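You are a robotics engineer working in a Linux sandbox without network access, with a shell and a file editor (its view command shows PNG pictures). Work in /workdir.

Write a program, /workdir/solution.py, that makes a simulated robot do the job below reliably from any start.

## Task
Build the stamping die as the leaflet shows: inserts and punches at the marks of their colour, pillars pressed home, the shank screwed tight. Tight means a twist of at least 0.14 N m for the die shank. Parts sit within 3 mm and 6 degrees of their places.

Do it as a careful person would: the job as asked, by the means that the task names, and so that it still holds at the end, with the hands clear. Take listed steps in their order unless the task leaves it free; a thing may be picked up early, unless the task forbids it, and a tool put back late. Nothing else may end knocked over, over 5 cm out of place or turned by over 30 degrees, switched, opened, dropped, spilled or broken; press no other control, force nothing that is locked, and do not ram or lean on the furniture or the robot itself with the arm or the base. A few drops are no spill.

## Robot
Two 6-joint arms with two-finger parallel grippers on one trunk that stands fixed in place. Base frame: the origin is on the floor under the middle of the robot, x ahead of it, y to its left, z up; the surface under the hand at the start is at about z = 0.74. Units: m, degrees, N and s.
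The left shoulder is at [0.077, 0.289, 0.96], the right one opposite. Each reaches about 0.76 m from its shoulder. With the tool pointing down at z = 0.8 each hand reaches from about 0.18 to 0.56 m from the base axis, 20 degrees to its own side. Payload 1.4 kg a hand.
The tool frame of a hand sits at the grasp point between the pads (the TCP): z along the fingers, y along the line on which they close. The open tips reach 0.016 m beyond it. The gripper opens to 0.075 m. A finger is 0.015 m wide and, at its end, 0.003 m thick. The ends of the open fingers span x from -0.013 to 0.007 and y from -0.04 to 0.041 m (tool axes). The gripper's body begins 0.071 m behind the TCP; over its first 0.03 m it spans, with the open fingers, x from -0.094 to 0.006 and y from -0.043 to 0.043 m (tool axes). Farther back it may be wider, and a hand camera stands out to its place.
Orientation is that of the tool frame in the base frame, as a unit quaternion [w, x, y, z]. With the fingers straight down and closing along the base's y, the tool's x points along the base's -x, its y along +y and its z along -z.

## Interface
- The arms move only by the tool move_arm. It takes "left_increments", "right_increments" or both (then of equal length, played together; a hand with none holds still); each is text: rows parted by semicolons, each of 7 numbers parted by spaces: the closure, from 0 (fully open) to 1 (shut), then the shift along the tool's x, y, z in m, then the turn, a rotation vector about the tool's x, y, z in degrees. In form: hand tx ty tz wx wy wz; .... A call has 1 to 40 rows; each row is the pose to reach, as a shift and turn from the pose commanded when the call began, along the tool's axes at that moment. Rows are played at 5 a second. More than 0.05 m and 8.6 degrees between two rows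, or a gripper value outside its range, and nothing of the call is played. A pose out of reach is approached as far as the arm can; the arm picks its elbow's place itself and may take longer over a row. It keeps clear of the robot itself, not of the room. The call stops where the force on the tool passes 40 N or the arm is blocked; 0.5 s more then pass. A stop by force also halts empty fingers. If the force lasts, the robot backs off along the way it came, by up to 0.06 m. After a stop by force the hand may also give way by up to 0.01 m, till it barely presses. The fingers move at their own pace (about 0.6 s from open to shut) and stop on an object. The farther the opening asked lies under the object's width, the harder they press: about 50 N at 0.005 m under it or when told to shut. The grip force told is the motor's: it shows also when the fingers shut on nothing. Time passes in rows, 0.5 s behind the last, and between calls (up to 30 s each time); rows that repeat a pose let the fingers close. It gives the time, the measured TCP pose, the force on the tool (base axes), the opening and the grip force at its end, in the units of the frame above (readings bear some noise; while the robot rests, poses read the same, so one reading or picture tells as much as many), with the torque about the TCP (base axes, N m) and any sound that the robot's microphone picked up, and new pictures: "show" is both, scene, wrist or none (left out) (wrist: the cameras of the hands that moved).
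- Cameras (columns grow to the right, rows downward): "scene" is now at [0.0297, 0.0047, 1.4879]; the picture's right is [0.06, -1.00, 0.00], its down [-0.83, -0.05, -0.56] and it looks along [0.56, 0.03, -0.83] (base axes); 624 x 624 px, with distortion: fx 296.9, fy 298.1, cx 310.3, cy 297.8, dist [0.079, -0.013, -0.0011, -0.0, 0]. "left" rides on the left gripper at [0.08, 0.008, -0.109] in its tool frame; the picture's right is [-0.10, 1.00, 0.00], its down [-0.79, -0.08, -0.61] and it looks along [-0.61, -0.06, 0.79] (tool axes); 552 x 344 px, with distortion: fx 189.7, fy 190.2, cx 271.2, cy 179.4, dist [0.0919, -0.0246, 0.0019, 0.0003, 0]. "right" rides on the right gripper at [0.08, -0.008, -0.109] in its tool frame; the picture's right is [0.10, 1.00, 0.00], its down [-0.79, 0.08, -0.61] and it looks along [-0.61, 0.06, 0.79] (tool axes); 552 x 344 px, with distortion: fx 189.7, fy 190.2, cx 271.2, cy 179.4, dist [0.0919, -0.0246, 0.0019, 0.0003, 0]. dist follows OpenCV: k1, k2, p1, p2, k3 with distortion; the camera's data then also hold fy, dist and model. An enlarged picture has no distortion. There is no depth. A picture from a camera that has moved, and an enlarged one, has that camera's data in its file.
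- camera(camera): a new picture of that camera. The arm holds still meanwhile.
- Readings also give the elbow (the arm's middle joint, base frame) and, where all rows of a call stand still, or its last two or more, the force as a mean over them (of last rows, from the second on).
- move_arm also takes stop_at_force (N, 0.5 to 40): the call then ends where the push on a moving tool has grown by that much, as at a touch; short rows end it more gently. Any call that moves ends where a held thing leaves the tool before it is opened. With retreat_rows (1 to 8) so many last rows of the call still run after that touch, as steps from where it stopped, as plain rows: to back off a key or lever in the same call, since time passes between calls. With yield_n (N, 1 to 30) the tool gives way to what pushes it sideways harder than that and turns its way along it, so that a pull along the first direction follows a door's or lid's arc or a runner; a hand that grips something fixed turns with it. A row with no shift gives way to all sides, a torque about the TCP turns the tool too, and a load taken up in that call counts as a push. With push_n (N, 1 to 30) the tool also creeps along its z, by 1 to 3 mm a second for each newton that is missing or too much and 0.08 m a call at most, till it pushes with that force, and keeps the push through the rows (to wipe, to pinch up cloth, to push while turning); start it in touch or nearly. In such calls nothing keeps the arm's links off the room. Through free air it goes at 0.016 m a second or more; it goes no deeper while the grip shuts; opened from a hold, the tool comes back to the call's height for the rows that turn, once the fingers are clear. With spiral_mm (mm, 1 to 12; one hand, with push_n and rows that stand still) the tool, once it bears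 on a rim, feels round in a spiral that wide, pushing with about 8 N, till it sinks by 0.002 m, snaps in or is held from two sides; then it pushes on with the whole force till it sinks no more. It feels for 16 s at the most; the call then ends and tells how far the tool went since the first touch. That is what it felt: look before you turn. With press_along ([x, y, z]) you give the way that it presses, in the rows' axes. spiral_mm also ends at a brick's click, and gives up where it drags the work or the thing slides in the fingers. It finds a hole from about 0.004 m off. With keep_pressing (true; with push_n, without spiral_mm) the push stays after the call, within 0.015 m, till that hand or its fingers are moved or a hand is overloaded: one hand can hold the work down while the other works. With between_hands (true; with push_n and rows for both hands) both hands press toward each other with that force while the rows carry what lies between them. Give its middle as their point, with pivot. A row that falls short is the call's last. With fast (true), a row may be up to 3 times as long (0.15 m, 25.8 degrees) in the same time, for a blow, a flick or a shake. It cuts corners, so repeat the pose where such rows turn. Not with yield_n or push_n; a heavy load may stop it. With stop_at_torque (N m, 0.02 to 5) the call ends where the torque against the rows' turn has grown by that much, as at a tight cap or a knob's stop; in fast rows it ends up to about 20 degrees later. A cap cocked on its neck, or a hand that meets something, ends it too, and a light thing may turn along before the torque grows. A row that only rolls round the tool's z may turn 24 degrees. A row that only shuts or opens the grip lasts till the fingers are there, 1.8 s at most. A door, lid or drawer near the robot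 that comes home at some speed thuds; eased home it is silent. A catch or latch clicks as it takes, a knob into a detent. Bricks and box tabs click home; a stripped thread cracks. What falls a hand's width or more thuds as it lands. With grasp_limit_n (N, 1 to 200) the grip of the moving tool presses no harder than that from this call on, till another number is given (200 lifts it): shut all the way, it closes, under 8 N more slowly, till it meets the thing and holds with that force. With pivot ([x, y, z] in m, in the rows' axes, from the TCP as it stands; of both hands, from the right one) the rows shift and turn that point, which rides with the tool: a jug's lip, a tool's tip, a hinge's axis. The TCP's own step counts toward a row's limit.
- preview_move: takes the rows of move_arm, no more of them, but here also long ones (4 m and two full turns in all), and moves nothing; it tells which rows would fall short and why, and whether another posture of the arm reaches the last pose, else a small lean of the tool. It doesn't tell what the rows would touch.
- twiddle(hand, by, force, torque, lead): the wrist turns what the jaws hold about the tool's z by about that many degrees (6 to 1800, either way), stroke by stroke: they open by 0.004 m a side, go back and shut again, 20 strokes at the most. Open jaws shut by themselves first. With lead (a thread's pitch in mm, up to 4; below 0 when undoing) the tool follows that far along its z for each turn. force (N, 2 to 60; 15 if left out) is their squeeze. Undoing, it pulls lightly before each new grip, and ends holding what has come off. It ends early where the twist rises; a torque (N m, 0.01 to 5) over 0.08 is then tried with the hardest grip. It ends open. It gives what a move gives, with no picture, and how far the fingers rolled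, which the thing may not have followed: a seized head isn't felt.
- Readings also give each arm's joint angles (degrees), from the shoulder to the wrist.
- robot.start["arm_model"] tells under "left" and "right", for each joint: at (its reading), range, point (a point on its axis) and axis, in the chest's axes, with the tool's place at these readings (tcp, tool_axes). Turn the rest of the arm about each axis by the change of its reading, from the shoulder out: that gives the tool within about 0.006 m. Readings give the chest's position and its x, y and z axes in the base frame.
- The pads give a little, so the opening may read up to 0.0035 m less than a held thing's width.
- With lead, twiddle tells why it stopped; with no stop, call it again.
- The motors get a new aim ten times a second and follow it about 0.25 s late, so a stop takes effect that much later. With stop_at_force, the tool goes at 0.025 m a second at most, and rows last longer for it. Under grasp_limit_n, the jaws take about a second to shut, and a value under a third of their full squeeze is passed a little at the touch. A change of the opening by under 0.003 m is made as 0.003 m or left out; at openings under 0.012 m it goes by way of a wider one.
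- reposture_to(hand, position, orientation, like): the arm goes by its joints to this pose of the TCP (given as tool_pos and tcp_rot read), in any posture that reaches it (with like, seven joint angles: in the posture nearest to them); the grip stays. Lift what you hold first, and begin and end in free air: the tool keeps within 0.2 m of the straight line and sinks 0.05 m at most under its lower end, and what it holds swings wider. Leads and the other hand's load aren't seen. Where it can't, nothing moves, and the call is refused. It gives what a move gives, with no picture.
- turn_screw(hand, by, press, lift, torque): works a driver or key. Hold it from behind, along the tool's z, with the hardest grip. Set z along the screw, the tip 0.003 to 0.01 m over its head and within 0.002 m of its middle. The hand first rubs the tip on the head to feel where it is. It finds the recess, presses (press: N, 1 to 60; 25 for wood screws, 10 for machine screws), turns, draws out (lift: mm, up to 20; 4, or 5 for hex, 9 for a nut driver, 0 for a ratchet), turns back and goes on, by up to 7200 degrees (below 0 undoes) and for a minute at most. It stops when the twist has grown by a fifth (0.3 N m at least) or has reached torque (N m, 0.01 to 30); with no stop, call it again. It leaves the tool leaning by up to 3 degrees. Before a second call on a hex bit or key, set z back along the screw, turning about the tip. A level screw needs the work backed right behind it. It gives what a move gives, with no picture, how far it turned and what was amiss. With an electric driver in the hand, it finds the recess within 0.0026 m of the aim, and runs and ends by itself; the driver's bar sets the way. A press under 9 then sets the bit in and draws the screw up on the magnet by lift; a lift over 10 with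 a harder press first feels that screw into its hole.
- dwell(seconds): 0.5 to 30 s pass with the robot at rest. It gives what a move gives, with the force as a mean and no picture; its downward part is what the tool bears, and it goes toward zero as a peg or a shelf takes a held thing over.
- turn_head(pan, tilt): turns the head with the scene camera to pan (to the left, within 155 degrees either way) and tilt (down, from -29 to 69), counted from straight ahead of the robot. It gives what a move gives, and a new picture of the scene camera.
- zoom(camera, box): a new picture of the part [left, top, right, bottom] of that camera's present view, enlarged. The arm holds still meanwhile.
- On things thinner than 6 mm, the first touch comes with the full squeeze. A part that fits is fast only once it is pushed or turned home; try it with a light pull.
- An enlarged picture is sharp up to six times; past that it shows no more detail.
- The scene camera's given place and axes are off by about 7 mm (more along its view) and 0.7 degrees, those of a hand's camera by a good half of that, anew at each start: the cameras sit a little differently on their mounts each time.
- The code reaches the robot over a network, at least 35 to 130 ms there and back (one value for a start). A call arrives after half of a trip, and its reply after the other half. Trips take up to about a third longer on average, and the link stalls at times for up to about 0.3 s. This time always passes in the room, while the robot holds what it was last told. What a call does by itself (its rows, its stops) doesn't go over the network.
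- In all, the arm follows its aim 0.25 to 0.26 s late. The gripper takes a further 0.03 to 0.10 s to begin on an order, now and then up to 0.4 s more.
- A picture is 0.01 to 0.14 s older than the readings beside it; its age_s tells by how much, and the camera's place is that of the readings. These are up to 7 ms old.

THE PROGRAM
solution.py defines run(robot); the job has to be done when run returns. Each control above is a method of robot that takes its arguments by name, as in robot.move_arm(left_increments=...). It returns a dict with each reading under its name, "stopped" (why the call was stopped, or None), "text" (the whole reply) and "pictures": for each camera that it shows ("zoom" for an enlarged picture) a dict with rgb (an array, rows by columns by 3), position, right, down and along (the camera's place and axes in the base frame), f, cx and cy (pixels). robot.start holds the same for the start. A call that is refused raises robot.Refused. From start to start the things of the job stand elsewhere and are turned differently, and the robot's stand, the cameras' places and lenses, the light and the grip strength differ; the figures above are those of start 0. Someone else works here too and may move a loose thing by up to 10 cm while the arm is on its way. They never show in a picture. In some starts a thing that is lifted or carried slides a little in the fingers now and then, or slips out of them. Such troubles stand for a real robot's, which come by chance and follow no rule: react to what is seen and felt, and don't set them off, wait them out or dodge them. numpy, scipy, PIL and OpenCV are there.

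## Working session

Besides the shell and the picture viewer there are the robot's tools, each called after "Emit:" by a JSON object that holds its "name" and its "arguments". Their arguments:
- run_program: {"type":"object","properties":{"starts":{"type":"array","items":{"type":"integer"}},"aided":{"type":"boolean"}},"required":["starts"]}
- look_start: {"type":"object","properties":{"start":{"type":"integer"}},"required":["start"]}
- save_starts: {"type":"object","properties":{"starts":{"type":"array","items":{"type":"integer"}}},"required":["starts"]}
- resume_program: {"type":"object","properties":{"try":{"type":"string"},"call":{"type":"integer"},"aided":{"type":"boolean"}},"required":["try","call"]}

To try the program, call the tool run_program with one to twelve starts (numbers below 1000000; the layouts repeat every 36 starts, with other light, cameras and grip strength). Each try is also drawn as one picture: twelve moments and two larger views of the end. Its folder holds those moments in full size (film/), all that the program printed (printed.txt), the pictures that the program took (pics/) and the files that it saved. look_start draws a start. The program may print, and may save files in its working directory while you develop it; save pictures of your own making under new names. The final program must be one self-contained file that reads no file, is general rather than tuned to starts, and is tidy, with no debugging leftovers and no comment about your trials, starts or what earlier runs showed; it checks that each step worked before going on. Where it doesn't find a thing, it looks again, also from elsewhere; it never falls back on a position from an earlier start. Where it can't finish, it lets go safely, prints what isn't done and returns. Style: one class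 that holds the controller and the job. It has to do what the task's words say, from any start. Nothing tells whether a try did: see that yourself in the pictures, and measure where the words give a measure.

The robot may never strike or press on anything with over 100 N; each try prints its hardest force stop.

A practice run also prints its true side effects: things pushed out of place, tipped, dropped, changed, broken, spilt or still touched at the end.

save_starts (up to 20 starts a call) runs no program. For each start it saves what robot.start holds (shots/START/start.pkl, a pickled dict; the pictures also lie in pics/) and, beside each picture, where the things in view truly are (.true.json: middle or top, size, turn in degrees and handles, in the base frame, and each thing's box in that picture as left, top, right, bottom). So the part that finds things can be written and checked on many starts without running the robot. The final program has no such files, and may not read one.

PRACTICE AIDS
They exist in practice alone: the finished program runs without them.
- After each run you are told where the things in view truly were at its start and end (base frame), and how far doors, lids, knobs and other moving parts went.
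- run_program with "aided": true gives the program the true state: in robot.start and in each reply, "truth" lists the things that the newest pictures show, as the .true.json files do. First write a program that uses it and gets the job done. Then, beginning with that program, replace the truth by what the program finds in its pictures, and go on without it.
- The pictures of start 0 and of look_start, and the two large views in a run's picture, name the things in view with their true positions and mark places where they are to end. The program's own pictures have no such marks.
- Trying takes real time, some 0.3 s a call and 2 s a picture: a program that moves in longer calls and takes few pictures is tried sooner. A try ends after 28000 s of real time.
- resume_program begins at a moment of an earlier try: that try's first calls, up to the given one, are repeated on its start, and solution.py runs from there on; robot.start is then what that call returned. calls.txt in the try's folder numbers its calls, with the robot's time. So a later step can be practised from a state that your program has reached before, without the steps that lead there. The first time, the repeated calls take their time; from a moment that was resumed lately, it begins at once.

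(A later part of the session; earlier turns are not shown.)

```bash
cd /workdir; cat src/c_vision.py src/d_robot.py
```

```text
# ---------------------------------------------------------------- vision
# A view has a picture, the camera's pose and its pinhole figures. A body is (shape, pose).

def project(view, points):
    local = (points - view.pose[:3, 3]) @ view.pose[:3, :3]
    return view.centre + view.focal * local[..., :2] / np.maximum(local[..., 2:], 1.0)


def inside(view, pixels, border=0):
    return ((pixels >= border) & (pixels <= np.array(view.rgb.shape[1::-1]) - 1 - border)).all(-1)


def read_maps(maps, layers, pixels):
    columns, rows = np.moveaxis((pixels + 0.5).astype(np.int32), -1, 0)
    return maps[layers, rows.clip(0, maps.shape[1] - 1), columns.clip(0, maps.shape[2] - 1)]


def colour_maps(image):
    """How much each pixel looks like each of COLOURS, from 0 to 1."""
    hue, saturation, value = cv2.split(cv2.cvtColor(image, cv2.COLOR_RGB2HSV))

    def above(values, low, high):
        return np.clip((values - low) / (high - low), 0, 1)

    def tint(middle, width):
        return above(np.abs((hue - middle + 180) % 360 - 180), width + 8, width) * above(saturation, 0.28, 0.42)

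    green = image[..., 1][(tint(160, 22) > 0.5) & (value > 50)]
    level = np.median(green) if green.size > 0.05 * hue.size else 110.0
    lit = above(value / level, 0.42, 0.58)
    return np.stack([tint(160, 24) * above(value / level, 0.3, 0.45), tint(357, 14) * above(value, 25, 45),
                     tint(50, 8) * above(value / level, 0.7, 1.0), tint(214, 16) * lit,
                     above(saturation, 0.36, 0.22) * lit, 1 - lit, tint(45, 25) * above(value, 15, 30)])


def edge_maps(image):
    """Edge strength for eight directions of the edge's normal."""
    dx, dy = (cv2.Sobel(image, cv2.CV_32F, *order, scale=1 / 8) for order in ((1, 0), (0, 1)))
    xx, xy, yy = (np.einsum("ijk,ijk->ij", a, b) for a, b in ((dx, dx), (dx, dy), (dy, dy)))
    turns = [(float(np.cos(angle)), float(np.sin(angle))) for angle in np.arange(8) * np.pi / 8]
    maps = [np.tanh(np.sqrt(np.abs(c * c * xx + 2 * c * s * xy + s * s * yy)) / 11) for c, s in turns]
    return [np.maximum(maps[k] - 0.7 * maps[k - 4], 0) for k in range(8)]


def hidden(points, eye, bodies, margin):
    """Which points lie behind one of the bodies, grown by the margin."""
    blocked = np.zeros(len(points), bool)
    for shape, pose in bodies:
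        local = carry(inv(pose), np.vstack([points, eye]))
        for piece in shape.solids:
            heights = local @ piece.planes[:, :3].T + piece.planes[:, 3] - margin
            start, rise = heights[:-1], heights[-1] - heights[:-1]
            crossing = -start / np.where(np.abs(rise) < 1e-9, 1e-9, rise)
            entry = np.where(rise <= -1e-9, crossing, 0).max(1, initial=0)
            blocked |= entry < np.where(rise > -1e-9, crossing, 1).min(1, initial=1)
    return blocked


def cover(view, bodies, grow=2):
    """The pixels that the bodies take up."""
    mask = np.zeros(view.rgb.shape[:2], np.uint8)
    for shape, pose in bodies:
        for piece in shape.solids:
            corners = carry(pose, piece.corners)
            depths = (corners - view.pose[:3, 3]) @ view.pose[:3, 2] - 20
            ahead, behind = corners[depths > 0], corners[depths <= 0]
            shares = depths[depths > 0][:, None] / (depths[depths > 0][:, None] - depths[depths <= 0])
            cuts = ahead[:, None] + shares[..., None] * (behind - ahead[:, None])
            if len(ahead):
                pixels = project(view, np.vstack([ahead, cuts.reshape(-1, 3)]))
                cv2.fillConvexPoly(mask, cv2.convexHull(pixels.round().astype(np.int32)), 1)
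    return cv2.dilate(mask, np.ones((2 * grow + 1,) * 2, np.uint8)) > 0


def visible_edges(view, bodies, others):
    """Points and directions of the bodies' rims and silhouettes that the view shows."""
    found = []
    for shape, pose in bodies:
        edges = list(shape.edges)
        for piece in shape.solids:
            if piece.crisp:
                pixels = project(view, carry(pose, piece.corners)).astype(np.float32)
                hull = piece.corners[cv2.convexHull(pixels, returnPoints=False)[:, 0]]
                edges.append(trace(hull, 1.0 + np.ptp(hull, axis=0).max() / 60))
        found += [np.c_[carry(pose, edge[:, :3]), edge[:, 3:] @ pose[:3, :3].T] for edge in edges]
    edges = np.vstack(found)
    edges = edges[inside(view, project(view, edges[:, :3]), 4)]
    eye = view.pose[:3, 3]
    return edges[~hidden(edges[:, :3], eye, bodies, -0.45) & ~hidden(edges[:, :3], eye, others, 0.8)]


def linearise(view, edges, pivot):
    """The edges' pixels and normals, and how the pixels follow a small motion about the pivot."""
    pixels = project(view, edges[:, :3])
    normals = unit(project(view, edges[:, :3] + 0.1 * edges[:, 3:]) - pixels)[:, ::-1] * [-1, 1]
    moved = project(view, carry(pivot @ motion(0.01 * np.eye(6)) @ inv(pivot), edges[:, :3]))
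    return pixels, normals, (moved - pixels) / 0.01


def nearest_edges(image, pixels, normals, width):
    """The offset along each normal to the most likely edge, and that edge's strength."""
    offsets = np.linspace(-2.5, 2.5, 41) * width
    along = normals[:, None, ::-1] * [-1, 1]

    def profile(shift):
        grid = pixels[:, None] + (offsets + shift)[:, None] * normals[:, None]
        return sum(cv2.remap(image, (grid + k * along).astype(np.float32), None, cv2.INTER_LINEAR,
                             borderMode=cv2.BORDER_REPLICATE) for k in (-1, 0, 1)) / 3

    slope = norm(profile(1) - profile(-1), axis=2) / 2
    before, middle, after = slope[:, :-2], slope[:, 1:-1], slope[:, 2:]
    peaks = np.tanh(middle / 10) * ((middle >= before) & (middle > after))
    best = np.arange(len(pixels)), (peaks * np.exp(-0.5 * (offsets[1:-1] / width) ** 2)).argmax(1)
    bend = np.maximum(2 * middle - before - after, 1e-6)[best]
    between = np.clip(0.5 * (after - before)[best] / bend, -0.5, 0.5)
    return offsets[1:-1][best[1]] + between * (offsets[1] - offsets[0]), peaks[best]


def align(view, bodies, others, pivot, spread):
    """Moves the bodies as one, about the pivot and within the spread, onto the picture's edges.

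    Gives that move, the share of their edges that the picture bears out, and the information gained.
    """
    spread = np.asarray(spread, float)
    best = Record(move=np.eye(4), support=0.0, merit=-np.inf, information=np.zeros((6, 6)))
    edges = visible_edges(view, bodies, others)
    if len(edges) < 12:
        return best
    scale = view.focal / np.median(norm(edges[:, :3] - view.pose[:3, 3], axis=1))
    pixels, normals, slopes = linearise(view, edges[::len(edges) // 250 + 1], pivot)
    layers = np.round(np.arctan2(normals[:, 1], normals[:, 0]) * 8 / np.pi).astype(int) % 8
    random = np.random.default_rng(0)
    stray = np.sqrt(np.mean(np.sum((spread[:, None] * (slopes * normals).sum(2)) ** 2, 0)))
    guesses = random.normal(size=(3000, 6))
    corner = np.maximum(pixels.min(0) - 5 * stray - 8, 0).astype(int)
    end = (pixels.max(0) + 5 * stray + 8).astype(int)
    for step in (0.4, 0.25, 0.15, 0.08):
        blur = max(0.4 * step * stray, 0.3 * scale, 1.0)
        maps = np.stack([cv2.GaussianBlur(layer[corner[1]:end[1], corner[0]:end[0]], (0, 0), blur) for layer in view.edges])
        scores = read_maps(maps, layers, pixels - corner + np.tensordot(guesses * spread, slopes, 1)).mean(1)
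        leaders = guesses[np.argsort(-scores * np.exp(-0.006 * (guesses**2).sum(1)))[:30]]
        guesses = np.vstack([leaders, np.repeat(leaders, 40, 0) + step * random.normal(size=(1200, 6))])
    noise = np.hypot(0.4, 0.15 * scale)
    for state in (guesses[0] * spread, np.zeros(6)):
        for count, width in enumerate(np.array([4, 3, 2.2, 1.6, 1.6, 1.6]) * noise):
            move = pivot @ motion(state) @ inv(pivot)
            if count in (0, 3):
                edges = visible_edges(view, [(shape, move @ pose) for shape, pose in bodies], others)
                rest = np.c_[carry(inv(move), edges[:, :3]), edges[:, 3:] @ move[:3, :3]]
            if len(rest) < 12:
                break
            edges = np.c_[carry(move, rest[:, :3]), rest[:, 3:] @ move[:3, :3].T]
            pixels, normals, slopes = linearise(view, edges, move @ pivot)
            slopes = (slopes * normals).sum(2).T
            offsets, strength = nearest_edges(view.smooth, pixels, normals, width)
            change = np.zeros(6)
            for _ in range(3):
                weights = strength / (1 + ((offsets - slopes @ change) / (0.6 * width)) ** 2) ** 2
                weights *= min(1.0, 8 / np.sqrt(len(edges)) / 2.5) / noise**2
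                information = slopes.T * weights @ slopes
                change = np.linalg.solve(information + np.diag(spread**-2),
                                         slopes.T @ (weights * offsets) - state / spread**2)
            state = vector_of(motion(state) @ motion(change))
        else:
            support = np.mean(strength * np.exp(-0.5 * ((offsets - slopes @ change) / (1.5 * noise)) ** 2))
            merit = support - 0.004 * np.sum((state / spread) ** 2)
            if merit > best.merit:
                best = Record(move=pivot @ motion(state) @ inv(pivot), support=support, merit=merit,
                              information=information)
    return best


def likeness(view, maps, shape, poses):
    """How well the colours in the picture suit the shape at each pose, from 0 to 1."""
    marks = np.vstack(shape.spots)
    points = carry(poses, marks[:, :3])
    normals = marks[:, 3:6] @ np.swapaxes(poses[..., :3, :3], -1, -2)
    facing = (normals * (view.pose[:3, 3] - points)).sum(-1) > 0
    pixels, colours = project(view, points), marks[:, 6].astype(int)
    values = np.where(inside(view, pixels), read_maps(maps, colours, pixels), 0.4)
    groups = (colours[:, None] == np.unique(colours)).astype(float)
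    shares = ((values * facing) @ groups + 0.25) / (facing @ groups + 0.5)
    return np.exp(np.log(shares).mean(-1))


def masked_maps(view, others):
    """Colour maps that say nothing either way where other things are."""
    maps = view.colours.copy()
    maps[:, cover(view, others)] = 0.4
    return maps


def search(view, maps, shape, low, high, yaws):
    """Likely poses, best first, of a shape that stands on the table between two corners."""
    marks = np.vstack(shape.spots)
    own = marks[marks[:, 6] > 0]
    length, width = np.ptp(own[:, :2], axis=0)
    step = np.clip(min(length, width) / 4, 4.0, 14.0)
    places = np.stack(np.meshgrid(*[np.arange(a, b, step) for a, b in zip(low, high)]), -1).reshape(-1, 2)
    middle = project(view, np.c_[places, np.full(len(places), TABLE + own[:, 2].mean())])
    scale = view.focal / norm(view.pose[:3, 3] - [*places.mean(0), TABLE])
    window = int(np.clip(width, 16, 90) * scale) + 1
    near = cv2.blur(np.float32(maps[np.bincount(own[:, 6].astype(int)).argmax()] > 0.5), (window, window))
    places = places[inside(view, middle) & (read_maps(near[None], 0, middle) > 0.12)]
    if not len(places):
        return []

    def rate(poses, layers=maps):
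        return np.concatenate([likeness(view, layers, shape, poses[k:k + 500]) for k in range(0, len(poses), 500)])

    states = np.vstack([np.c_[places, np.full(len(places), yaw)] for yaw in yaws])
    poses = at(states[:, 0], states[:, 1], TABLE, yaw=states[:, 2])
    brush = np.ones((int((step + length / 16) * scale) | 1,) * 2, np.uint8)
    scores, seeds = rate(poses, np.stack([0.7 * cv2.dilate(layer, brush) + 0.3 * layer for layer in maps])), []
    while len(seeds) < 12 and scores.max() > 0:
        seeds.append(poses[scores.argmax()])
        scores[(np.abs(states - states[scores.argmax()]) < [2.5 * step, 2.5 * step, 38]).all(1)] = 0
    seeds, random = np.array(seeds), np.random.default_rng(0)
    spread = np.array([max(step, length / 6), max(step, width / 6), 0, 0, 0, 15])
    for share in (0.8, 0.6, 0.8, 0.4, 0.6, 0.3, 0.15, 0.06):
        steps = share * spread * random.normal(size=(60, 6)) * (random.random((60, 6)) < 0.6)
        trials = seeds[:, None] @ motion(np.vstack([np.zeros(6), steps]))
        scores = rate(trials.reshape(-1, 4, 4)).reshape(len(seeds), -1)
        seeds = trials[np.arange(len(seeds)), scores.argmax(1)]
    order = np.argsort(-scores.max(1))
    return list(zip(scores.max(1)[order], seeds[order]))


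# ---------------------------------------------------------------- the robot and the job

STIFFNESS = np.array([80.0, 80.0, 80.0, 10.0, 10.0, 10.0])  # N m for each radian
FRICTION = np.array([0.2, 0.38, 0.22, 0.2, 0.2, 0.15])  # degrees that a joint stays behind its aim
OPEN = 75.0
SLACK = 4.0  # how much wider than a part the fingers open to let go
APPROACH = 50.0  # how far above a part the hand stops to look
HOVER = 16.0  # how far over a rim a held part stops for a look
ANY_TILT = range(-35, 56, 5)
HOPS = ((0, 0), (1.7, 0), (-1.7, 0), (0, 1.3), (0, -1.3), (3.4, 0), (-3.4, 0), (2, 1.5), (2, -1.5), (-2, 1.5), (-2, -1.5))
RESTING = (3, 3, 3, 0.4, 0.4, 4)  # how far a thing on the table may be from a rough match
SCENE_SPREAD = (3, 3, 5, 0.7, 0.7, 3)
ARM_SPREAD = (3, 3, 2, 0.3, 0.6, 0.1, *[2.0] * 6, 1.5, 1.5, 1.5, 0.4, 0.4, 0.4)  # errors of base, joints and tool
BASE_LEAN = (0, 0, 0, 0, -0.9, 0)
BENCH = (124, -620), (820, 850)
GRID = 5.0
HEADINGS = {"leaflet": range(-40, 41, 5), "rack": range(-120, -59, 5), "shoe": range(0, 360, 15), "spring": [0], "bush": [0]}
RACKED = {"pillar": 5, **{colour + " punch": 5 for colour in MARKS}, "shank": 23}  # heights of their lower ends
PLATES = ("stripper", "top plate", "holder")
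LOOSE = (*PLATES, "guide", "guide", "spring", "spring", "bush", "bush", *(colour + " insert" for colour in MARKS))
ORDER = (*(colour + " insert" for colour in MARKS), "guide", "guide", "pillar", "pillar", "stripper", "spring", "spring",
         "bush", "bush", "holder", *(colour + " punch" for colour in MARKS), "top plate", "shank")


def handling(width, height, depth, seat=0, rims=(), round_=False, weight=0.0, push=4.0, proud=3.5,
             tilts=range(-10, 26, 5), skews=(0,)):
    """How a kind of part is gripped and fitted.

    The fingers close on its width and reach down from its top by depth. It rests at the height seat
    above the bench, or by up to proud above that, and on its way down it has to pass rims at the given heights.
    """
    return Record(width=width, height=height, depth=depth, seat=seat, rims=rims, weight=weight, push=push, proud=proud,
                  tilts=tilts, skews=skews, rise=max(rims, default=seat) - seat + HOVER,
                  turns=np.arange(0, 360, 15 if round_ else 180))


HANDLING = {
    "shoe": handling(32, 24, 10),
    "guide": handling(10, 28, 7, 8, (24,), weight=1.6),
    "pillar": handling(14, 116, 34, 8, (24,), True, 1.4, 18),
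    "stripper": handling(56, 10, 8.5, 36, (124,), weight=5.8),
    "spring": handling(26, 32, 15, 46, (124,), True, 0.4, 2),
    "bush": handling(21, 22, 12, 78, (124,), True, 0.4, 2),
    "holder": handling(56, 10, 8.5, 82, (124, 100), weight=5.8),
    "top plate": handling(56, 14, 11, 104, (124,), weight=2.8),
    "shank": handling(27.5, 48, 33, 107, (118,), True, 1.3, proud=8, tilts=[0]),
    **{colour + " insert": handling(25, 25, 8, 8, (24,), weight=0.5, skews=(0, 90)) for colour in MARKS},
    **{colour + " punch": handling(19, 67, 10, 37, (92, 46), weight=0.7) for colour in MARKS},
}


def read_pose(position, matrix):
    left, _, right = np.linalg.svd(matrix)
    pose = at(*1000 * np.asarray(position))
    pose[:3, :3] = left @ right
    return pose


def camera_pose(picture):
    return read_pose(picture["position"], np.transpose([picture["right"], picture["down"], picture["along"]]))


def make_view(rgb, pose, focal, centre, **more):
    smooth = cv2.GaussianBlur(rgb.astype(np.float32), (0, 0), 0.7)
    return Record(rgb=rgb, smooth=smooth, colours=colour_maps(smooth), edges=edge_maps(smooth),
                  pose=pose, focal=focal, centre=np.asarray(centre), **more)


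def body(part):
    return SHAPES[part.kind], part.pose


def corners_of(bodies):
    return np.vstack([carry(pose, piece.corners) for shape, pose in bodies for piece in shape.solids])


def upright(pose):
    """A frame at the same place and heading whose z is vertical."""
    return at(*pose[:3, 3], yaw=heading(pose))


def grounded(pose, view):
    """The pose slid along the line of sight until it stands flat on the table."""
    sight = pose[:3, 3] - view.pose[:3, 3]
    return at(*(pose[:3, 3] + sight * (TABLE - pose[2, 3]) / sight[2]), yaw=heading(pose))


class Part:
    """A thing on the bench; its state is fixed, loose, racked, stuck short of its seat, or fitted."""

    def __init__(self, kind, pose=None, state="loose"):
        self.kind, self.pose, self.state, self.seat = kind, pose, state, np.eye(4)

    def draw(self):
        """How far it has to go straight up to come free."""
        return {"racked": 45, "stuck": HANDLING[self.kind].rise}.get(self.state, 12)


class Trouble(Exception):
    """A step did not work."""


def grips(kind, tilt, skew=0):
    """The tool's poses in a part's frame, one for each turn that leaves the part the same."""
    how, lean = HANDLING[kind], np.radians(tilt)
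    pads = how.height - how.depth + how.depth / 2 * np.cos(lean) + 6.4 * abs(np.sin(lean))
    return at(z=pads) @ pointing(how.turns + skew, tilt) @ at(z=how.depth / 2 - FINGER[0, 0])


def strain(joints):
    """How awkward a posture is; infinite where the arm cannot take it."""
    margins = np.nan_to_num(np.minimum(joints - JOINT_LOW, JOINT_HIGH - joints), nan=-99)
    cost = (np.clip(1 - margins / [20, 15, 30, 15, 30, 15], 0, 1) ** 2).sum(-1) * 2 + (joints[..., 5] / 250) ** 2
    return np.where(margins.min(-1) > 2, cost, np.inf)


def tight(loads):
    """Whether the twists felt while screwing (N m) show a tight screw."""
    return loads[-1] >= 0.4 or min(loads[-4:]) >= 0.22


def eased(count):
    """Shares of a way, with a gentle start and end."""
    share = np.arange(1, count + 1) / count
    return share - 0.6 * np.sin(2 * np.pi * share) / (2 * np.pi)


class DieBuilder:
    """Finds the parts, learns the errors of arms and cameras, and builds the die step by step."""

    def __init__(self, robot):
        self.robot = robot
        self.reading = robot.start
        self.lenses = {name: {key: value for key, value in picture.items() if key != "rgb"} | {"size": picture["rgb"].shape[1::-1]}
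                       for name, picture in robot.start["pictures"].items()}
        self.scene_error = np.eye(4)
        self.scene_pose = camera_pose(self.lenses["scene"])
        self.arms = {}
        for hand in SHOULDERS:
            mount = inv(self.read_tool(hand)) @ camera_pose(self.lenses[hand])
            self.arms[hand] = Record(mount=mount, eye=mount, base=np.eye(4), offsets=np.zeros(6), tip=np.eye(4),
                                     aim=self.joints(hand), lag=np.zeros(6), trim=np.zeros(6), force=np.zeros(3),
                                     lost=False, opening=OPEN, held=None)
        self.parts = [Part("leaflet", state="fixed"), Part("rack", state="fixed"), *(Part(kind) for kind in ("shoe", *LOOSE))]
        self.rack, self.shoe = self.parts[1:3]
        self.sightings = []
        self.stations = {}
        self.mat = None
        self.heard = ""
        self.failures = 0
        self.random = np.random.default_rng(0)

    # ---- where the hands are

    def read_tool(self, hand):
        matrix = Rotation.from_quat(np.roll(self.reading[hand + "_tcp_rot"], -1)).as_matrix()
        return read_pose(self.reading[hand + "_tool_pos"], matrix)

    def joints(self, hand):
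        return inverse(hand, self.read_tool(hand))

    def tool(self, hand, joints=None):
        """The true pose of the tool at these joint readings, by default the present ones."""
        arm = self.arms[hand]
        return arm.base @ forward(hand, (self.joints(hand) if joints is None else joints) + arm.offsets) @ arm.tip

    def joints_for(self, hand, pose):
        arm = self.arms[hand]
        return inverse(hand, inv(arm.base) @ pose @ inv(arm.tip)) - arm.offsets

    def nearest_hand(self, pose):
        return min(self.arms, key=lambda hand: norm(pose[:3, 3] - SHOULDERS[hand]))

    def width(self, hand):
        return 1000 * self.reading[hand + "_opening"]

    # ---- moving

    def play(self, hand, aims, **options):
        """Sends joint aims as rows."""
        arm = self.arms[hand]
        for first in range(0, len(aims), 24):
            chunk = np.asarray(aims[first:first + 24])
            steps = vector_of(inv(forward(hand, arm.aim)) @ forward(hand, chunk)) * [1e-3, 1e-3, 1e-3, 1, 1, 1]
            text = ";".join(" ".join(f"{value:.6f}" for value in (1 - arm.opening / OPEN, *step)) for step in steps)
            self.reading = self.robot.move_arm(**{hand + "_increments": text}, **options)
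            arm.aim = chunk[-1]
            self.heard += self.reading.get("heard") or ""
            if self.reading["stopped"] or "out of reach" in self.reading["text"]:
                arm.aim, arm.force, arm.lost = self.joints(hand), np.zeros(3), True
                raise Trouble(self.reading["stopped"] or "a move fell short")

    def regain(self, hand):
        """Makes the arm's aim known again after a call that ended early or moved the arm by itself."""
        arm, pose = self.arms[hand], self.read_tool(hand)
        try:
            self.reading = self.robot.reposture_to(hand=hand, position=list(pose[:3, 3] / 1000), orientation=list(
                np.roll(Rotation.from_matrix(pose[:3, :3]).as_quat(), 1)))
        except self.robot.Refused:
            return
        arm.aim, arm.lost = inverse(hand, pose), False

    def give(self, hand, joints, force):
        """How far the joints give while the tool exerts this force."""
        torque = (jacobian(hand, joints)[..., :3] * np.asarray(force)[..., None, :]).sum(-1) / 1000
        return np.degrees(torque / STIFFNESS)

    def follow(self, hand, path, force=None, free=True):
        """Takes the joints along a path, allowing for friction and for the force that the tool is to exert."""
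        arm = self.arms[hand]
        force = arm.force if force is None else np.asarray(force, float)
        place, lags = self.joints(hand), []
        for joints in path:
            moving = np.abs(joints - place) > 0.1
            arm.lag = np.where(moving, np.sign(joints - place) * FRICTION, arm.lag)
            place = np.where(moving, joints, place)
            lags.append(arm.lag + arm.trim)
        forces = np.linspace(arm.force, force, len(path) + 1)[1:]
        arm.force = force
        self.play(hand, self.limited(hand, path + self.give(hand, path, forces) + lags))
        if free and self.tool(hand)[2, 3] < self.tool(hand, path[-1])[2, 3] + 3.5:
            arm.trim = np.clip(arm.trim + 0.35 * (path[-1] - self.joints(hand)), -1.5, 1.5)

    def limited(self, hand, aims):
        """The aims, with more put in wherever a step would be too long for one row."""
        aims = np.vstack([self.arms[hand].aim, aims])
        poses = forward(hand, aims)
        steps = vector_of(inv(poses[:-1]) @ poses[1:])
        counts = np.maximum(norm(steps[:, :3], axis=1) / 45, norm(steps[:, 3:], axis=1) / 6.5).astype(int) + 1
        return np.vstack([np.linspace(a, b, count + 1)[1:] for a, b, count in zip(aims, aims[1:], counts)])

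    def line(self, hand, start, goal, pace):
        """Joints along a straight way of the tool, at so many mm a row."""
        way = vector_of(inv(start) @ goal)
        count = int(max(norm(way[:3]), 6 * norm(way[3:])) / pace) + 2
        return self.joints_for(hand, start @ motion(eased(count)[:, None] * way))

    def glide(self, hand, goal, pace=8.0, force=None, free=True):
        path = self.line(hand, self.tool(hand), goal, pace)
        if slack(path).min() < -4:
            raise Trouble("a straight move leaves the arm's reach")
        self.follow(hand, path, force, free)

    def miss(self, hand, goal, point=(0, 0, 0)):
        """How far a point that rides with the tool is from where the goal would have it."""
        return (carry(self.tool(hand), [point]) - carry(goal, [point]))[0]

    def set_opening(self, hand, opening):
        arm = self.arms[hand]
        arm.opening = float(np.clip(opening, 0, OPEN))
        self.play(hand, [arm.aim])

    # ---- keeping clear

    def obstacles(self, *leave_out):
        """The bodies of all things whose place is known, but for those in the hands."""
        leave_out += tuple(arm.held for arm in self.arms.values())
        return [body(part) for part in self.parts if part.pose is not None and part not in leave_out]

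    def hand_skin(self, hand, opening=None):
        arm = self.arms[hand]
        points = [PALM_SKIN, skin(fingers(self.width(hand) if opening is None else opening), 5)]
        if arm.held and opening is None:
            points.append(carry(arm.grip, skin(SHAPES[arm.held.kind], 7)))
        return np.vstack(points)

    def routes(self, hand, start, goal):
        """Joint paths from start to goal, from the direct one to ones that draw up and in at both ends."""
        def drawn(joints, rise):
            pose = self.tool(hand, joints)
            inward = unit((SHOULDERS[hand] - pose[:3, 3]) * [1, 1, 0])
            options = self.joints_for(hand, at(*(np.arange(0, 200, 20)[:, None] * inward).T) @ backed(pose, rise))
            return options[np.argmax(slack(options) > 3)] if (slack(options) > 3).any() else joints

        low = min(self.tool(hand, joints)[2, 3] for joints in (start, goal))
        for height in (None, low + 40, low + 80, 915, 955, 1000, 1050):
            stops = [start, goal]
            if height:
                stops[1:1] = [drawn(joints, max(height - self.tool(hand, joints)[2, 3], 0)) for joints in stops]
            lengths = np.cumsum([0] + [np.abs((b - a) * [1, 1, 0.8, 0.6, 0.6, 0.6]).max() + 1e-3 for a, b in zip(stops, stops[1:])])
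            way = eased(int(lengths[-1] / 2.6) + 2) * lengths[-1]
            yield np.transpose([np.interp(way, lengths, column) for column in np.transpose(stops)])

    def room(self, hand, joints, points, obstacles, floor=TABLE, push=0.0):
        """The least gap that the hand's points and the forearm keep at these joints, also while pushing down."""
        arm = self.arms[hand]
        chain = arm.base @ np.array(frames(hand, np.atleast_2d(joints) + arm.offsets))
        cloud = carry(chain[-1] @ arm.tip, points)
        forearm = carry(chain[2], np.linspace([-60, 0, 60], LINKS[3], 8))
        aims = forward(hand, joints + self.give(hand, joints, -push * UP) if push else joints)
        return min(clearance(cloud, obstacles), clearance(cloud[:, len(PALM_SKIN):], [CROSSBAR]),
                   clearance(forearm, obstacles, 65) - 40, clearance(carry(aims, HULL), [TRUNK]),
                   cloud[..., 2].min() - floor, cloud[:, :len(PALM_SKIN), 2].min() - TABLE)

    def travel(self, hand, goal):
        """Goes to a pose through free air."""
        start, end = self.joints(hand), self.joints_for(hand, goal)
        if slack(end) < -2:
            raise Trouble("a pose is out of reach")
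        points, obstacles = self.hand_skin(hand), self.obstacles()
        wanted = min(18, 0.8 * self.room(hand, np.array([start, end]), points, obstacles))
        best, widest = None, -np.inf
        for path in self.routes(hand, start, end):
            room = self.room(hand, path, points, obstacles)
            if room > widest:
                best, widest = path, room
            if room >= wanted:
                break
        if widest < min(wanted, 2):
            raise Trouble("there is no free way to a pose")
        self.follow(hand, best)

    def withdraw(self, hand):
        """Draws the hand up until it is clear of everything, as far as the arm reaches."""
        points, obstacles = self.hand_skin(hand), self.obstacles()
        poses = backed(self.tool(hand), np.arange(20, 150, 10))
        goal = None
        for pose, joints in zip(poses, self.joints_for(hand, poses)):
            if slack(joints) < 0:
                break
            goal = pose
            if self.room(hand, joints, points, obstacles) > 14:
                break
        if goal is not None:
            self.glide(hand, goal, free=False)

    def use(self, working):
        """Takes the other hands out of the way and out of the scene camera's view."""
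        for hand, shoulder in SHOULDERS.items():
            side = np.sign(shoulder[1])
            goal = at(130, side * 590, 1000) @ pointing(side * 50, 0)
            if hand != working and norm(self.miss(hand, goal)) > 50:
                self.travel(hand, goal)
```

```bash
cd /workdir; cat src/e_look.py; cat src/h_run.py
```

```text
    # ---- looking

    def camera(self, name, source):
        """The true pose of a camera, from its given pose or from the joints of its arm."""
        return source @ self.scene_error if name == "scene" else self.tool(name, source) @ self.arms[name].eye

    def look(self, camera, points, margin=0):
        """An enlarged view that takes in the points and a margin round them."""
        lens = self.lenses[camera]
        local = carry(inv(self.camera(camera, self.scene_pose if camera == "scene" else self.joints(camera))), points)
        local = np.vstack([local + [margin, margin, 0], local - [margin, margin, 0]])
        flat = local[:, :2] / np.maximum(local[:, 2:], 20)
        bend = 1 + lens["dist"][0] * np.minimum((flat**2).sum(1, keepdims=True), 1.5)
        size = np.array(lens["size"])
        pixels = np.clip(lens["f"] * flat * bend + [lens["cx"], lens["cy"]], 0, size)
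        half = size / 2 * np.clip((np.ptp(pixels, axis=0) / size).max() * 1.1, 1 / 6, 1)
        middle = np.clip((pixels.min(0) + pixels.max(0)) / 2, half, size - half)
        box = [int(value) for value in np.r_[middle - half, middle + half].round()]
        picture = self.robot.zoom(camera=camera, box=box)["pictures"]["zoom"]
        if camera == "scene":
            source = camera_pose(picture)
            own = [CROSSBAR] + [(PALM, self.tool(hand)) for hand in self.arms]
        else:
            source = inverse(camera, camera_pose(picture) @ inv(self.arms[camera].mount))
            own = [(shape, self.tool(camera, source)) for shape in (fingers(self.width(camera)), Record(solids=PALM.solids[:1]))]
        return make_view(picture["rgb"], self.camera(camera, source), picture["f"], (picture["cx"], picture["cy"]),
                         camera=camera, source=source, own=own)

    def panorama(self):
        """One sharp view of the bench, pieced together from enlarged scene pictures."""
        tiles = [self.look("scene", outline(560, 470, 0, TABLE, (460, y))) for y in (-340, 120, 580)]
        whole = Record(**vars(tiles[1]))
        whole.focal, whole.centre = 850.0, np.zeros(2)
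        border = project(whole, outline(640, 1420, 0, TABLE, (480, 120)))
        whole.centre = -border.min(0)
        size = tuple(int(value) for value in np.ptp(border, axis=0))
        rgb = np.zeros((*size[::-1], 3), np.uint8)
        for tile in tiles[::2] + tiles[1:2]:
            zoom = whole.focal / tile.focal
            warp = np.c_[zoom * np.eye(2), whole.centre - zoom * tile.centre]
            cv2.warpAffine(tile.rgb, warp, size, rgb, cv2.INTER_LINEAR, cv2.BORDER_TRANSPARENT)
        return make_view(rgb, whole.pose, whole.focal, whole.centre, camera="scene", source=whole.source, own=whole.own)

    def detect(self, view, kind, others, low, high, spread=RESTING):
        """The best match for a thing that stands on the table between two corners, or None."""
        shape, others = SHAPES[kind], others + view.own
        maps = masked_maps(view, others)
        found = search(view, maps, shape, low, high, HEADINGS.get(kind, range(0, 180, 15)))
        matches = []
        for score, pose in found[:4]:
            if score > max(0.85 * found[0][0], 0.5):
                fit = align(view, [(shape, pose)], others, pose, spread)
                fit.pose = fit.move @ pose
                fit.merit = likeness(view, maps, shape, fit.pose) + fit.support
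                matches.append(fit)
        return max([fit for fit in matches if fit.support > 0.35], key=lambda fit: fit.merit, default=None)

    def spot(self, view, part, reach, spread=RESTING):
        """The match for a part near where it is thought to be, turned as little as its symmetry allows."""
        place = part.pose[:2, 3]
        fit = self.detect(view, part.kind, self.obstacles(part), place - reach, place + reach, spread)
        if fit is None or fit.merit < 1.15:
            return None
        if abs((heading(fit.pose) - heading(part.pose) + 180) % 360 - 180) > 90 and part.kind != "shoe":
            fit.pose = fit.pose @ at(yaw=180)
            fit.information = fit.information * np.outer(*[[-1, -1, 1, -1, -1, 1]] * 2)
        return fit

    def locate(self, view, parts, low=BENCH[0], high=BENCH[1]):
        """Searches the view for those of the parts whose place is unknown, the clearest matches first."""
        for least in (1.35, 1.15):
            for part in parts:
                if part.pose is None:
                    fit = self.detect(view, part.kind, self.obstacles(), low, high, SCENE_SPREAD)
                    if fit and fit.merit > least:
                        part.pose = grounded(fit.pose, view)

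    def viewpoint(self, hand, point, bearing, tilt, distance):
        """A tool pose from which the hand's camera looks at the point."""
        reach = point - SHOULDERS[hand]
        pose = pointing(np.degrees(np.arctan2(reach[1], reach[0])) + bearing, tilt)
        return at(*(point - carry(pose @ self.arms[hand].eye, [distance * unit(np.array([0, -0.35, 1]))])[0])) @ pose

    def visit(self, hand, point, wanted):
        """Brings the hand's camera as near as it can to the wanted bearing, tilt and distance from the point."""
        options = np.array(list(itertools.product(range(-90, 91, 15), range(-40, 41, 10), range(190, 400, 30))))
        points, obstacles = self.hand_skin(hand), self.obstacles()
        for option in options[np.argsort(norm((options - wanted) / [30, 15, 50], axis=1))]:
            pose = self.viewpoint(hand, point, *option)
            joints = self.joints_for(hand, pose)
            if slack(joints) > 5 and self.room(hand, joints, points, obstacles, TABLE + 40) > 22:
                self.travel(hand, pose)
                return True
        return False

    # ---- learning the errors of arms and cameras

    def learn_eye(self, hand):
        """Finds the hand's camera relative to the fingers that it sees."""
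        arm, bodies = self.arms[hand], [(fingers(self.width(hand)), self.tool(hand))]
        view = self.look(hand, carry(self.tool(hand), outline(40, 110, 0, 0)))
        fit = align(view, bodies, [], view.pose, (4, 4, 4, 0.4, 0.4, 0.4))
        if fit.support > 0.5:
            arm.eye = inv(self.tool(hand)) @ inv(fit.move) @ self.tool(hand) @ arm.eye
        return fit.support > 0.5

    def note(self, view, part, fit):
        if fit is None:
            return
        covariance = inv(fit.information + 1e-3 * np.eye(6)) + np.diag(np.square([0.7, 0.7, 0.7, 0.2, 0.2, 0.2]))
        self.sightings.append(Record(camera=view.camera, source=view.source, part=self.parts.index(part),
                                     seen=inv(view.pose) @ fit.pose, weight=np.linalg.cholesky(inv(covariance)).T))

    def adjust(self):
        """Fits the errors of joints, tools and scene camera, and the sighted parts' places, to all sightings."""
        sighted = sorted({sighting.part for sighting in self.sightings})
        spread = np.r_[ARM_SPREAD, ARM_SPREAD, 5, 5, 8, 0.6, 0.6, 0.6]
        places = {index: self.parts[index].pose for index in sighted}

        def misfit(values):
            for (hand, arm), (base, joints, tip) in zip(self.arms.items(), values[:36].reshape(2, 3, 6)):
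                arm.base = at(*SHOULDERS[hand]) @ motion(base + BASE_LEAN) @ at(*-SHOULDERS[hand])
                arm.offsets, arm.tip = joints, motion(tip)
            self.scene_error = motion(values[36:42])
            for index, (x, y, yaw) in zip(sighted, values[42:].reshape(-1, 3)):
                self.parts[index].pose = places[index] @ at(x, y, yaw=yaw)
            return np.concatenate([values[:42] / spread] + [
                sighting.weight @ vector_of(inv(self.camera(sighting.camera, sighting.source) @ sighting.seen)
                                            @ self.parts[sighting.part].pose) for sighting in self.sightings])

        misfit(least_squares(misfit, np.zeros(42 + 3 * len(sighted)), loss="soft_l1", f_scale=2, ftol=1e-4).x)

    def calibrate(self, overview):
        """Looks at the shoe and at things to the sides with each hand from several sides."""
        self.sightings = []
        self.note(overview, self.shoe, self.spot(overview, self.shoe, 15, SCENE_SPREAD))
        loose = [part for part in self.parts if part.kind in LOOSE and part.pose is not None]
        for hand, shoulder in SHOULDERS.items():
            self.use(hand)
            plan = [(self.shoe, 0, 0), (self.shoe, -60, 10), (self.shoe, 60, -10)]
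            for place, tilt in (((480, 0), 25), ((250, shoulder[1] / 2), 0)):
                part = min(loose, key=lambda part: norm(part.pose[:2, 3] - shoulder[:2] - place) - 3 * HANDLING[part.kind].width)
                self.note(overview, part, self.spot(overview, part, 15, SCENE_SPREAD))
                plan.append((part, 0, tilt))
            knows_eye, seen = False, 0
            for part, bearing, tilt in plan:
                if self.visit(hand, part.pose[:3, 3], (bearing, tilt, 220 if seen else 280)):
                    knows_eye = knows_eye or self.learn_eye(hand)
                    view = self.look(hand, corners_of([body(part)]), 20 if seen else 45)
                    fit = self.spot(view, part, 20 if seen else 60, (4, 4, 5, 1, 1, 3) if seen else (6, 6, 12, 3, 3, 4))
                    if fit:
                        self.note(view, part, fit)
                        self.adjust()
                        seen += 1
            if seen < 2 or not knows_eye:
                raise Trouble(f"the {hand} arm could not be calibrated")

    # ---- taking stock

    def read_rack(self, view):
        """Tells which part stands at which place of the rack."""
        places = self.rack.pose @ at(np.array(RACK_PLACES, float))
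        scores = np.array([[likeness(view, view.colours, SHAPES[kind], place @ at(z=RACKED[kind])) if kind != "pillar" else 0.4
                            for place in places] for kind in ("pillar", *RACKED)])
        kinds = ("pillar", *RACKED)
        for row, column in zip(*linear_sum_assignment(scores, maximize=True)):
            self.parts.append(Part(kinds[row], places[column] @ at(z=RACKED[kinds[row]]), "racked"))

    def read_marks(self, view):
        """Tells the station of each colour from the marks on the shoe."""
        patches = carry(self.shoe.pose @ at(np.array(STATIONS, float), MARK_ROW, 24), outline(8, 3, 0))
        shares = [read_maps(view.colours, COLOURS.index(colour), project(view, patches)).mean(1) for colour in MARKS]
        rows, columns = linear_sum_assignment(shares, maximize=True)
        self.stations = {MARKS[row]: STATIONS[column] for row, column in zip(rows, columns)}
        return np.array(shares)[rows, columns].min()

    def map_mat(self, view):
        """Maps how far each place on the bench is from the mat's edge and from what is fixed on it."""
        axes = [np.arange(low, high, GRID) for low, high in zip(*BENCH)]
        pixels = project(view, np.stack(np.meshgrid(*axes, [TABLE], indexing="ij"), -1)[:, :, 0])
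        movable = cover(view, [body(part) for part in self.parts if part.kind in HANDLING and part.state == "loose"
                               and part.pose is not None], 10)
        mat = read_maps(((view.colours[0] > 0.5) | movable)[None], 0, pixels) & inside(view, pixels)
        mat = cv2.medianBlur(mat.astype(np.uint8), 3)
        _, regions, sizes, _ = cv2.connectedComponentsWithStats(mat, connectivity=4)
        mat = np.pad(regions[1:-1, 1:-1] == 1 + sizes[1:, cv2.CC_STAT_AREA].argmax(), 1)
        self.mat = GRID * cv2.distanceTransform(mat.astype(np.uint8), cv2.DIST_L2, 3)

    def inland(self, points):
        return read_maps(self.mat[None], 0, ((points[..., :2] - BENCH[0]) / GRID)[..., ::-1]).min(-1)

    def seek(self, parts):
        """Looks for missing parts with the hands' cameras, first where the scene camera cannot see."""
        behind = self.shoe.pose[:2, 3] + (110, 0)
        for place in [(175, y) for y in range(-480, 760, 200)] + [behind + (0, y) for y in (-90, 90)]:
            if all(part.pose is not None for part in parts):
                break
            hand = "left" if place[1] > 0 else "right"
            self.use(hand)
            if self.visit(hand, np.r_[place, TABLE], (0, 0, 280)):
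                view = self.look(hand, outline(200, 320, 0, TABLE, place))
                self.locate(view, parts, np.subtract(place, (70, 130)), np.add(place, (70, 130)))

    def take_stock(self, view):
        """Finds anew all loose things whose place the view shows."""
        loose = [part for part in self.parts if part.state == "loose" and part is not self.shoe]
        for part in loose:
            if part.pose is not None and not hidden(corners_of([body(part)]), view.pose[:3, 3], view.own, 0).any():
                part.pose = None
        self.locate(view, loose)

    def survey(self):
        """Finds everything on the bench, and calibrates on the way."""
        self.turn_head(self.random.uniform(-4, 4) * self.failures)
        self.calibrate(self.overlook())
        view = self.overlook()
        if self.read_marks(view) < 0.5:
            raise Trouble("the marks on the shoe cannot be read")
        self.map_mat(view)
        self.seek(self.parts)

    def overlook(self):
        """Finds all that the scene camera shows, from scratch."""
        self.use(None)
        view = self.panorama()
        self.parts = [part for part in self.parts if part.state != "racked"]
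        for part in self.parts:
            part.pose = None
        self.locate(view, self.parts)
        if self.shoe.pose is None or self.rack.pose is None:
            raise Trouble("the shoe or the rack is not to be seen")
        self.read_rack(view)
        return view

    def turn_head(self, pan):
        self.reading = self.robot.turn_head(pan=pan, tilt=55)
        self.scene_pose = camera_pose(self.reading["pictures"]["scene"])


    # ---- the whole job

    def review(self):
        """Finds the die and all loose parts anew in the scene camera's view."""
        self.use(None)
        view = self.panorama()
        fit = align(view, [body(part) for part in self.assembly()], view.own, self.shoe.pose, SCENE_SPREAD)
        if fit.support > 0.5:
            self.place_die(grounded(fit.move @ self.shoe.pose, view))
        else:
            place = self.shoe.pose[:2, 3]
            fit = self.detect(view, "shoe", [], place - 130, place + 130, SCENE_SPREAD)
            if fit:
                self.place_die(grounded(fit.pose, view))
        self.take_stock(view)

    def free_hands(self):
        """Puts back what the hands hold and takes them out of the way."""
        for hand, arm in self.arms.items():
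            if arm.lost:
                self.regain(hand)
            part = arm.held
            if part and not self.holds(hand, part):
                arm.held, part.pose, part.state = None, None, "loose"
            elif part is self.shoe or part and (part.state == "fitted" or "snap" in self.heard):
                part.state = "loose" if part is self.shoe else "fitted"
                self.release(hand, 25)
            elif part:
                self.put_away(hand)
            if arm.opening == 0:
                self.lean(hand, np.zeros(3))
                self.set_opening(hand, self.width(hand) + 2 * SLACK)
            if self.tool(hand)[2, 3] < TABLE + 200:
                self.withdraw(hand)
        self.use(None)

    def attempt(self, step, *arguments):
        """Does a step; after trouble it clears the hands, looks again and starts the step anew."""
        for self.failures in range(5):
            try:
                if self.failures:
                    self.free_hands()
                    if self.mat is not None:
                        self.review()
                step(*arguments)
                return True
            except (Trouble, self.robot.Refused) as trouble:
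                print(f"Trouble: {trouble}.")
        return False

    def build(self):
        steps = [("finding the parts", self.survey), ("placing the shoe", self.bring_shoe),
                 *[(kind, self.fit_part, count) for count, kind in enumerate(ORDER)], ("tightening the shank", self.tighten)]
        while steps and self.attempt(*steps[0][1:]):
            steps.pop(0)
        self.attempt(self.free_hands)
        print("Not done: " + ", ".join(step[0] for step in steps) if steps else "The die is built.")


def run(robot):
    DieBuilder(robot).build()
```

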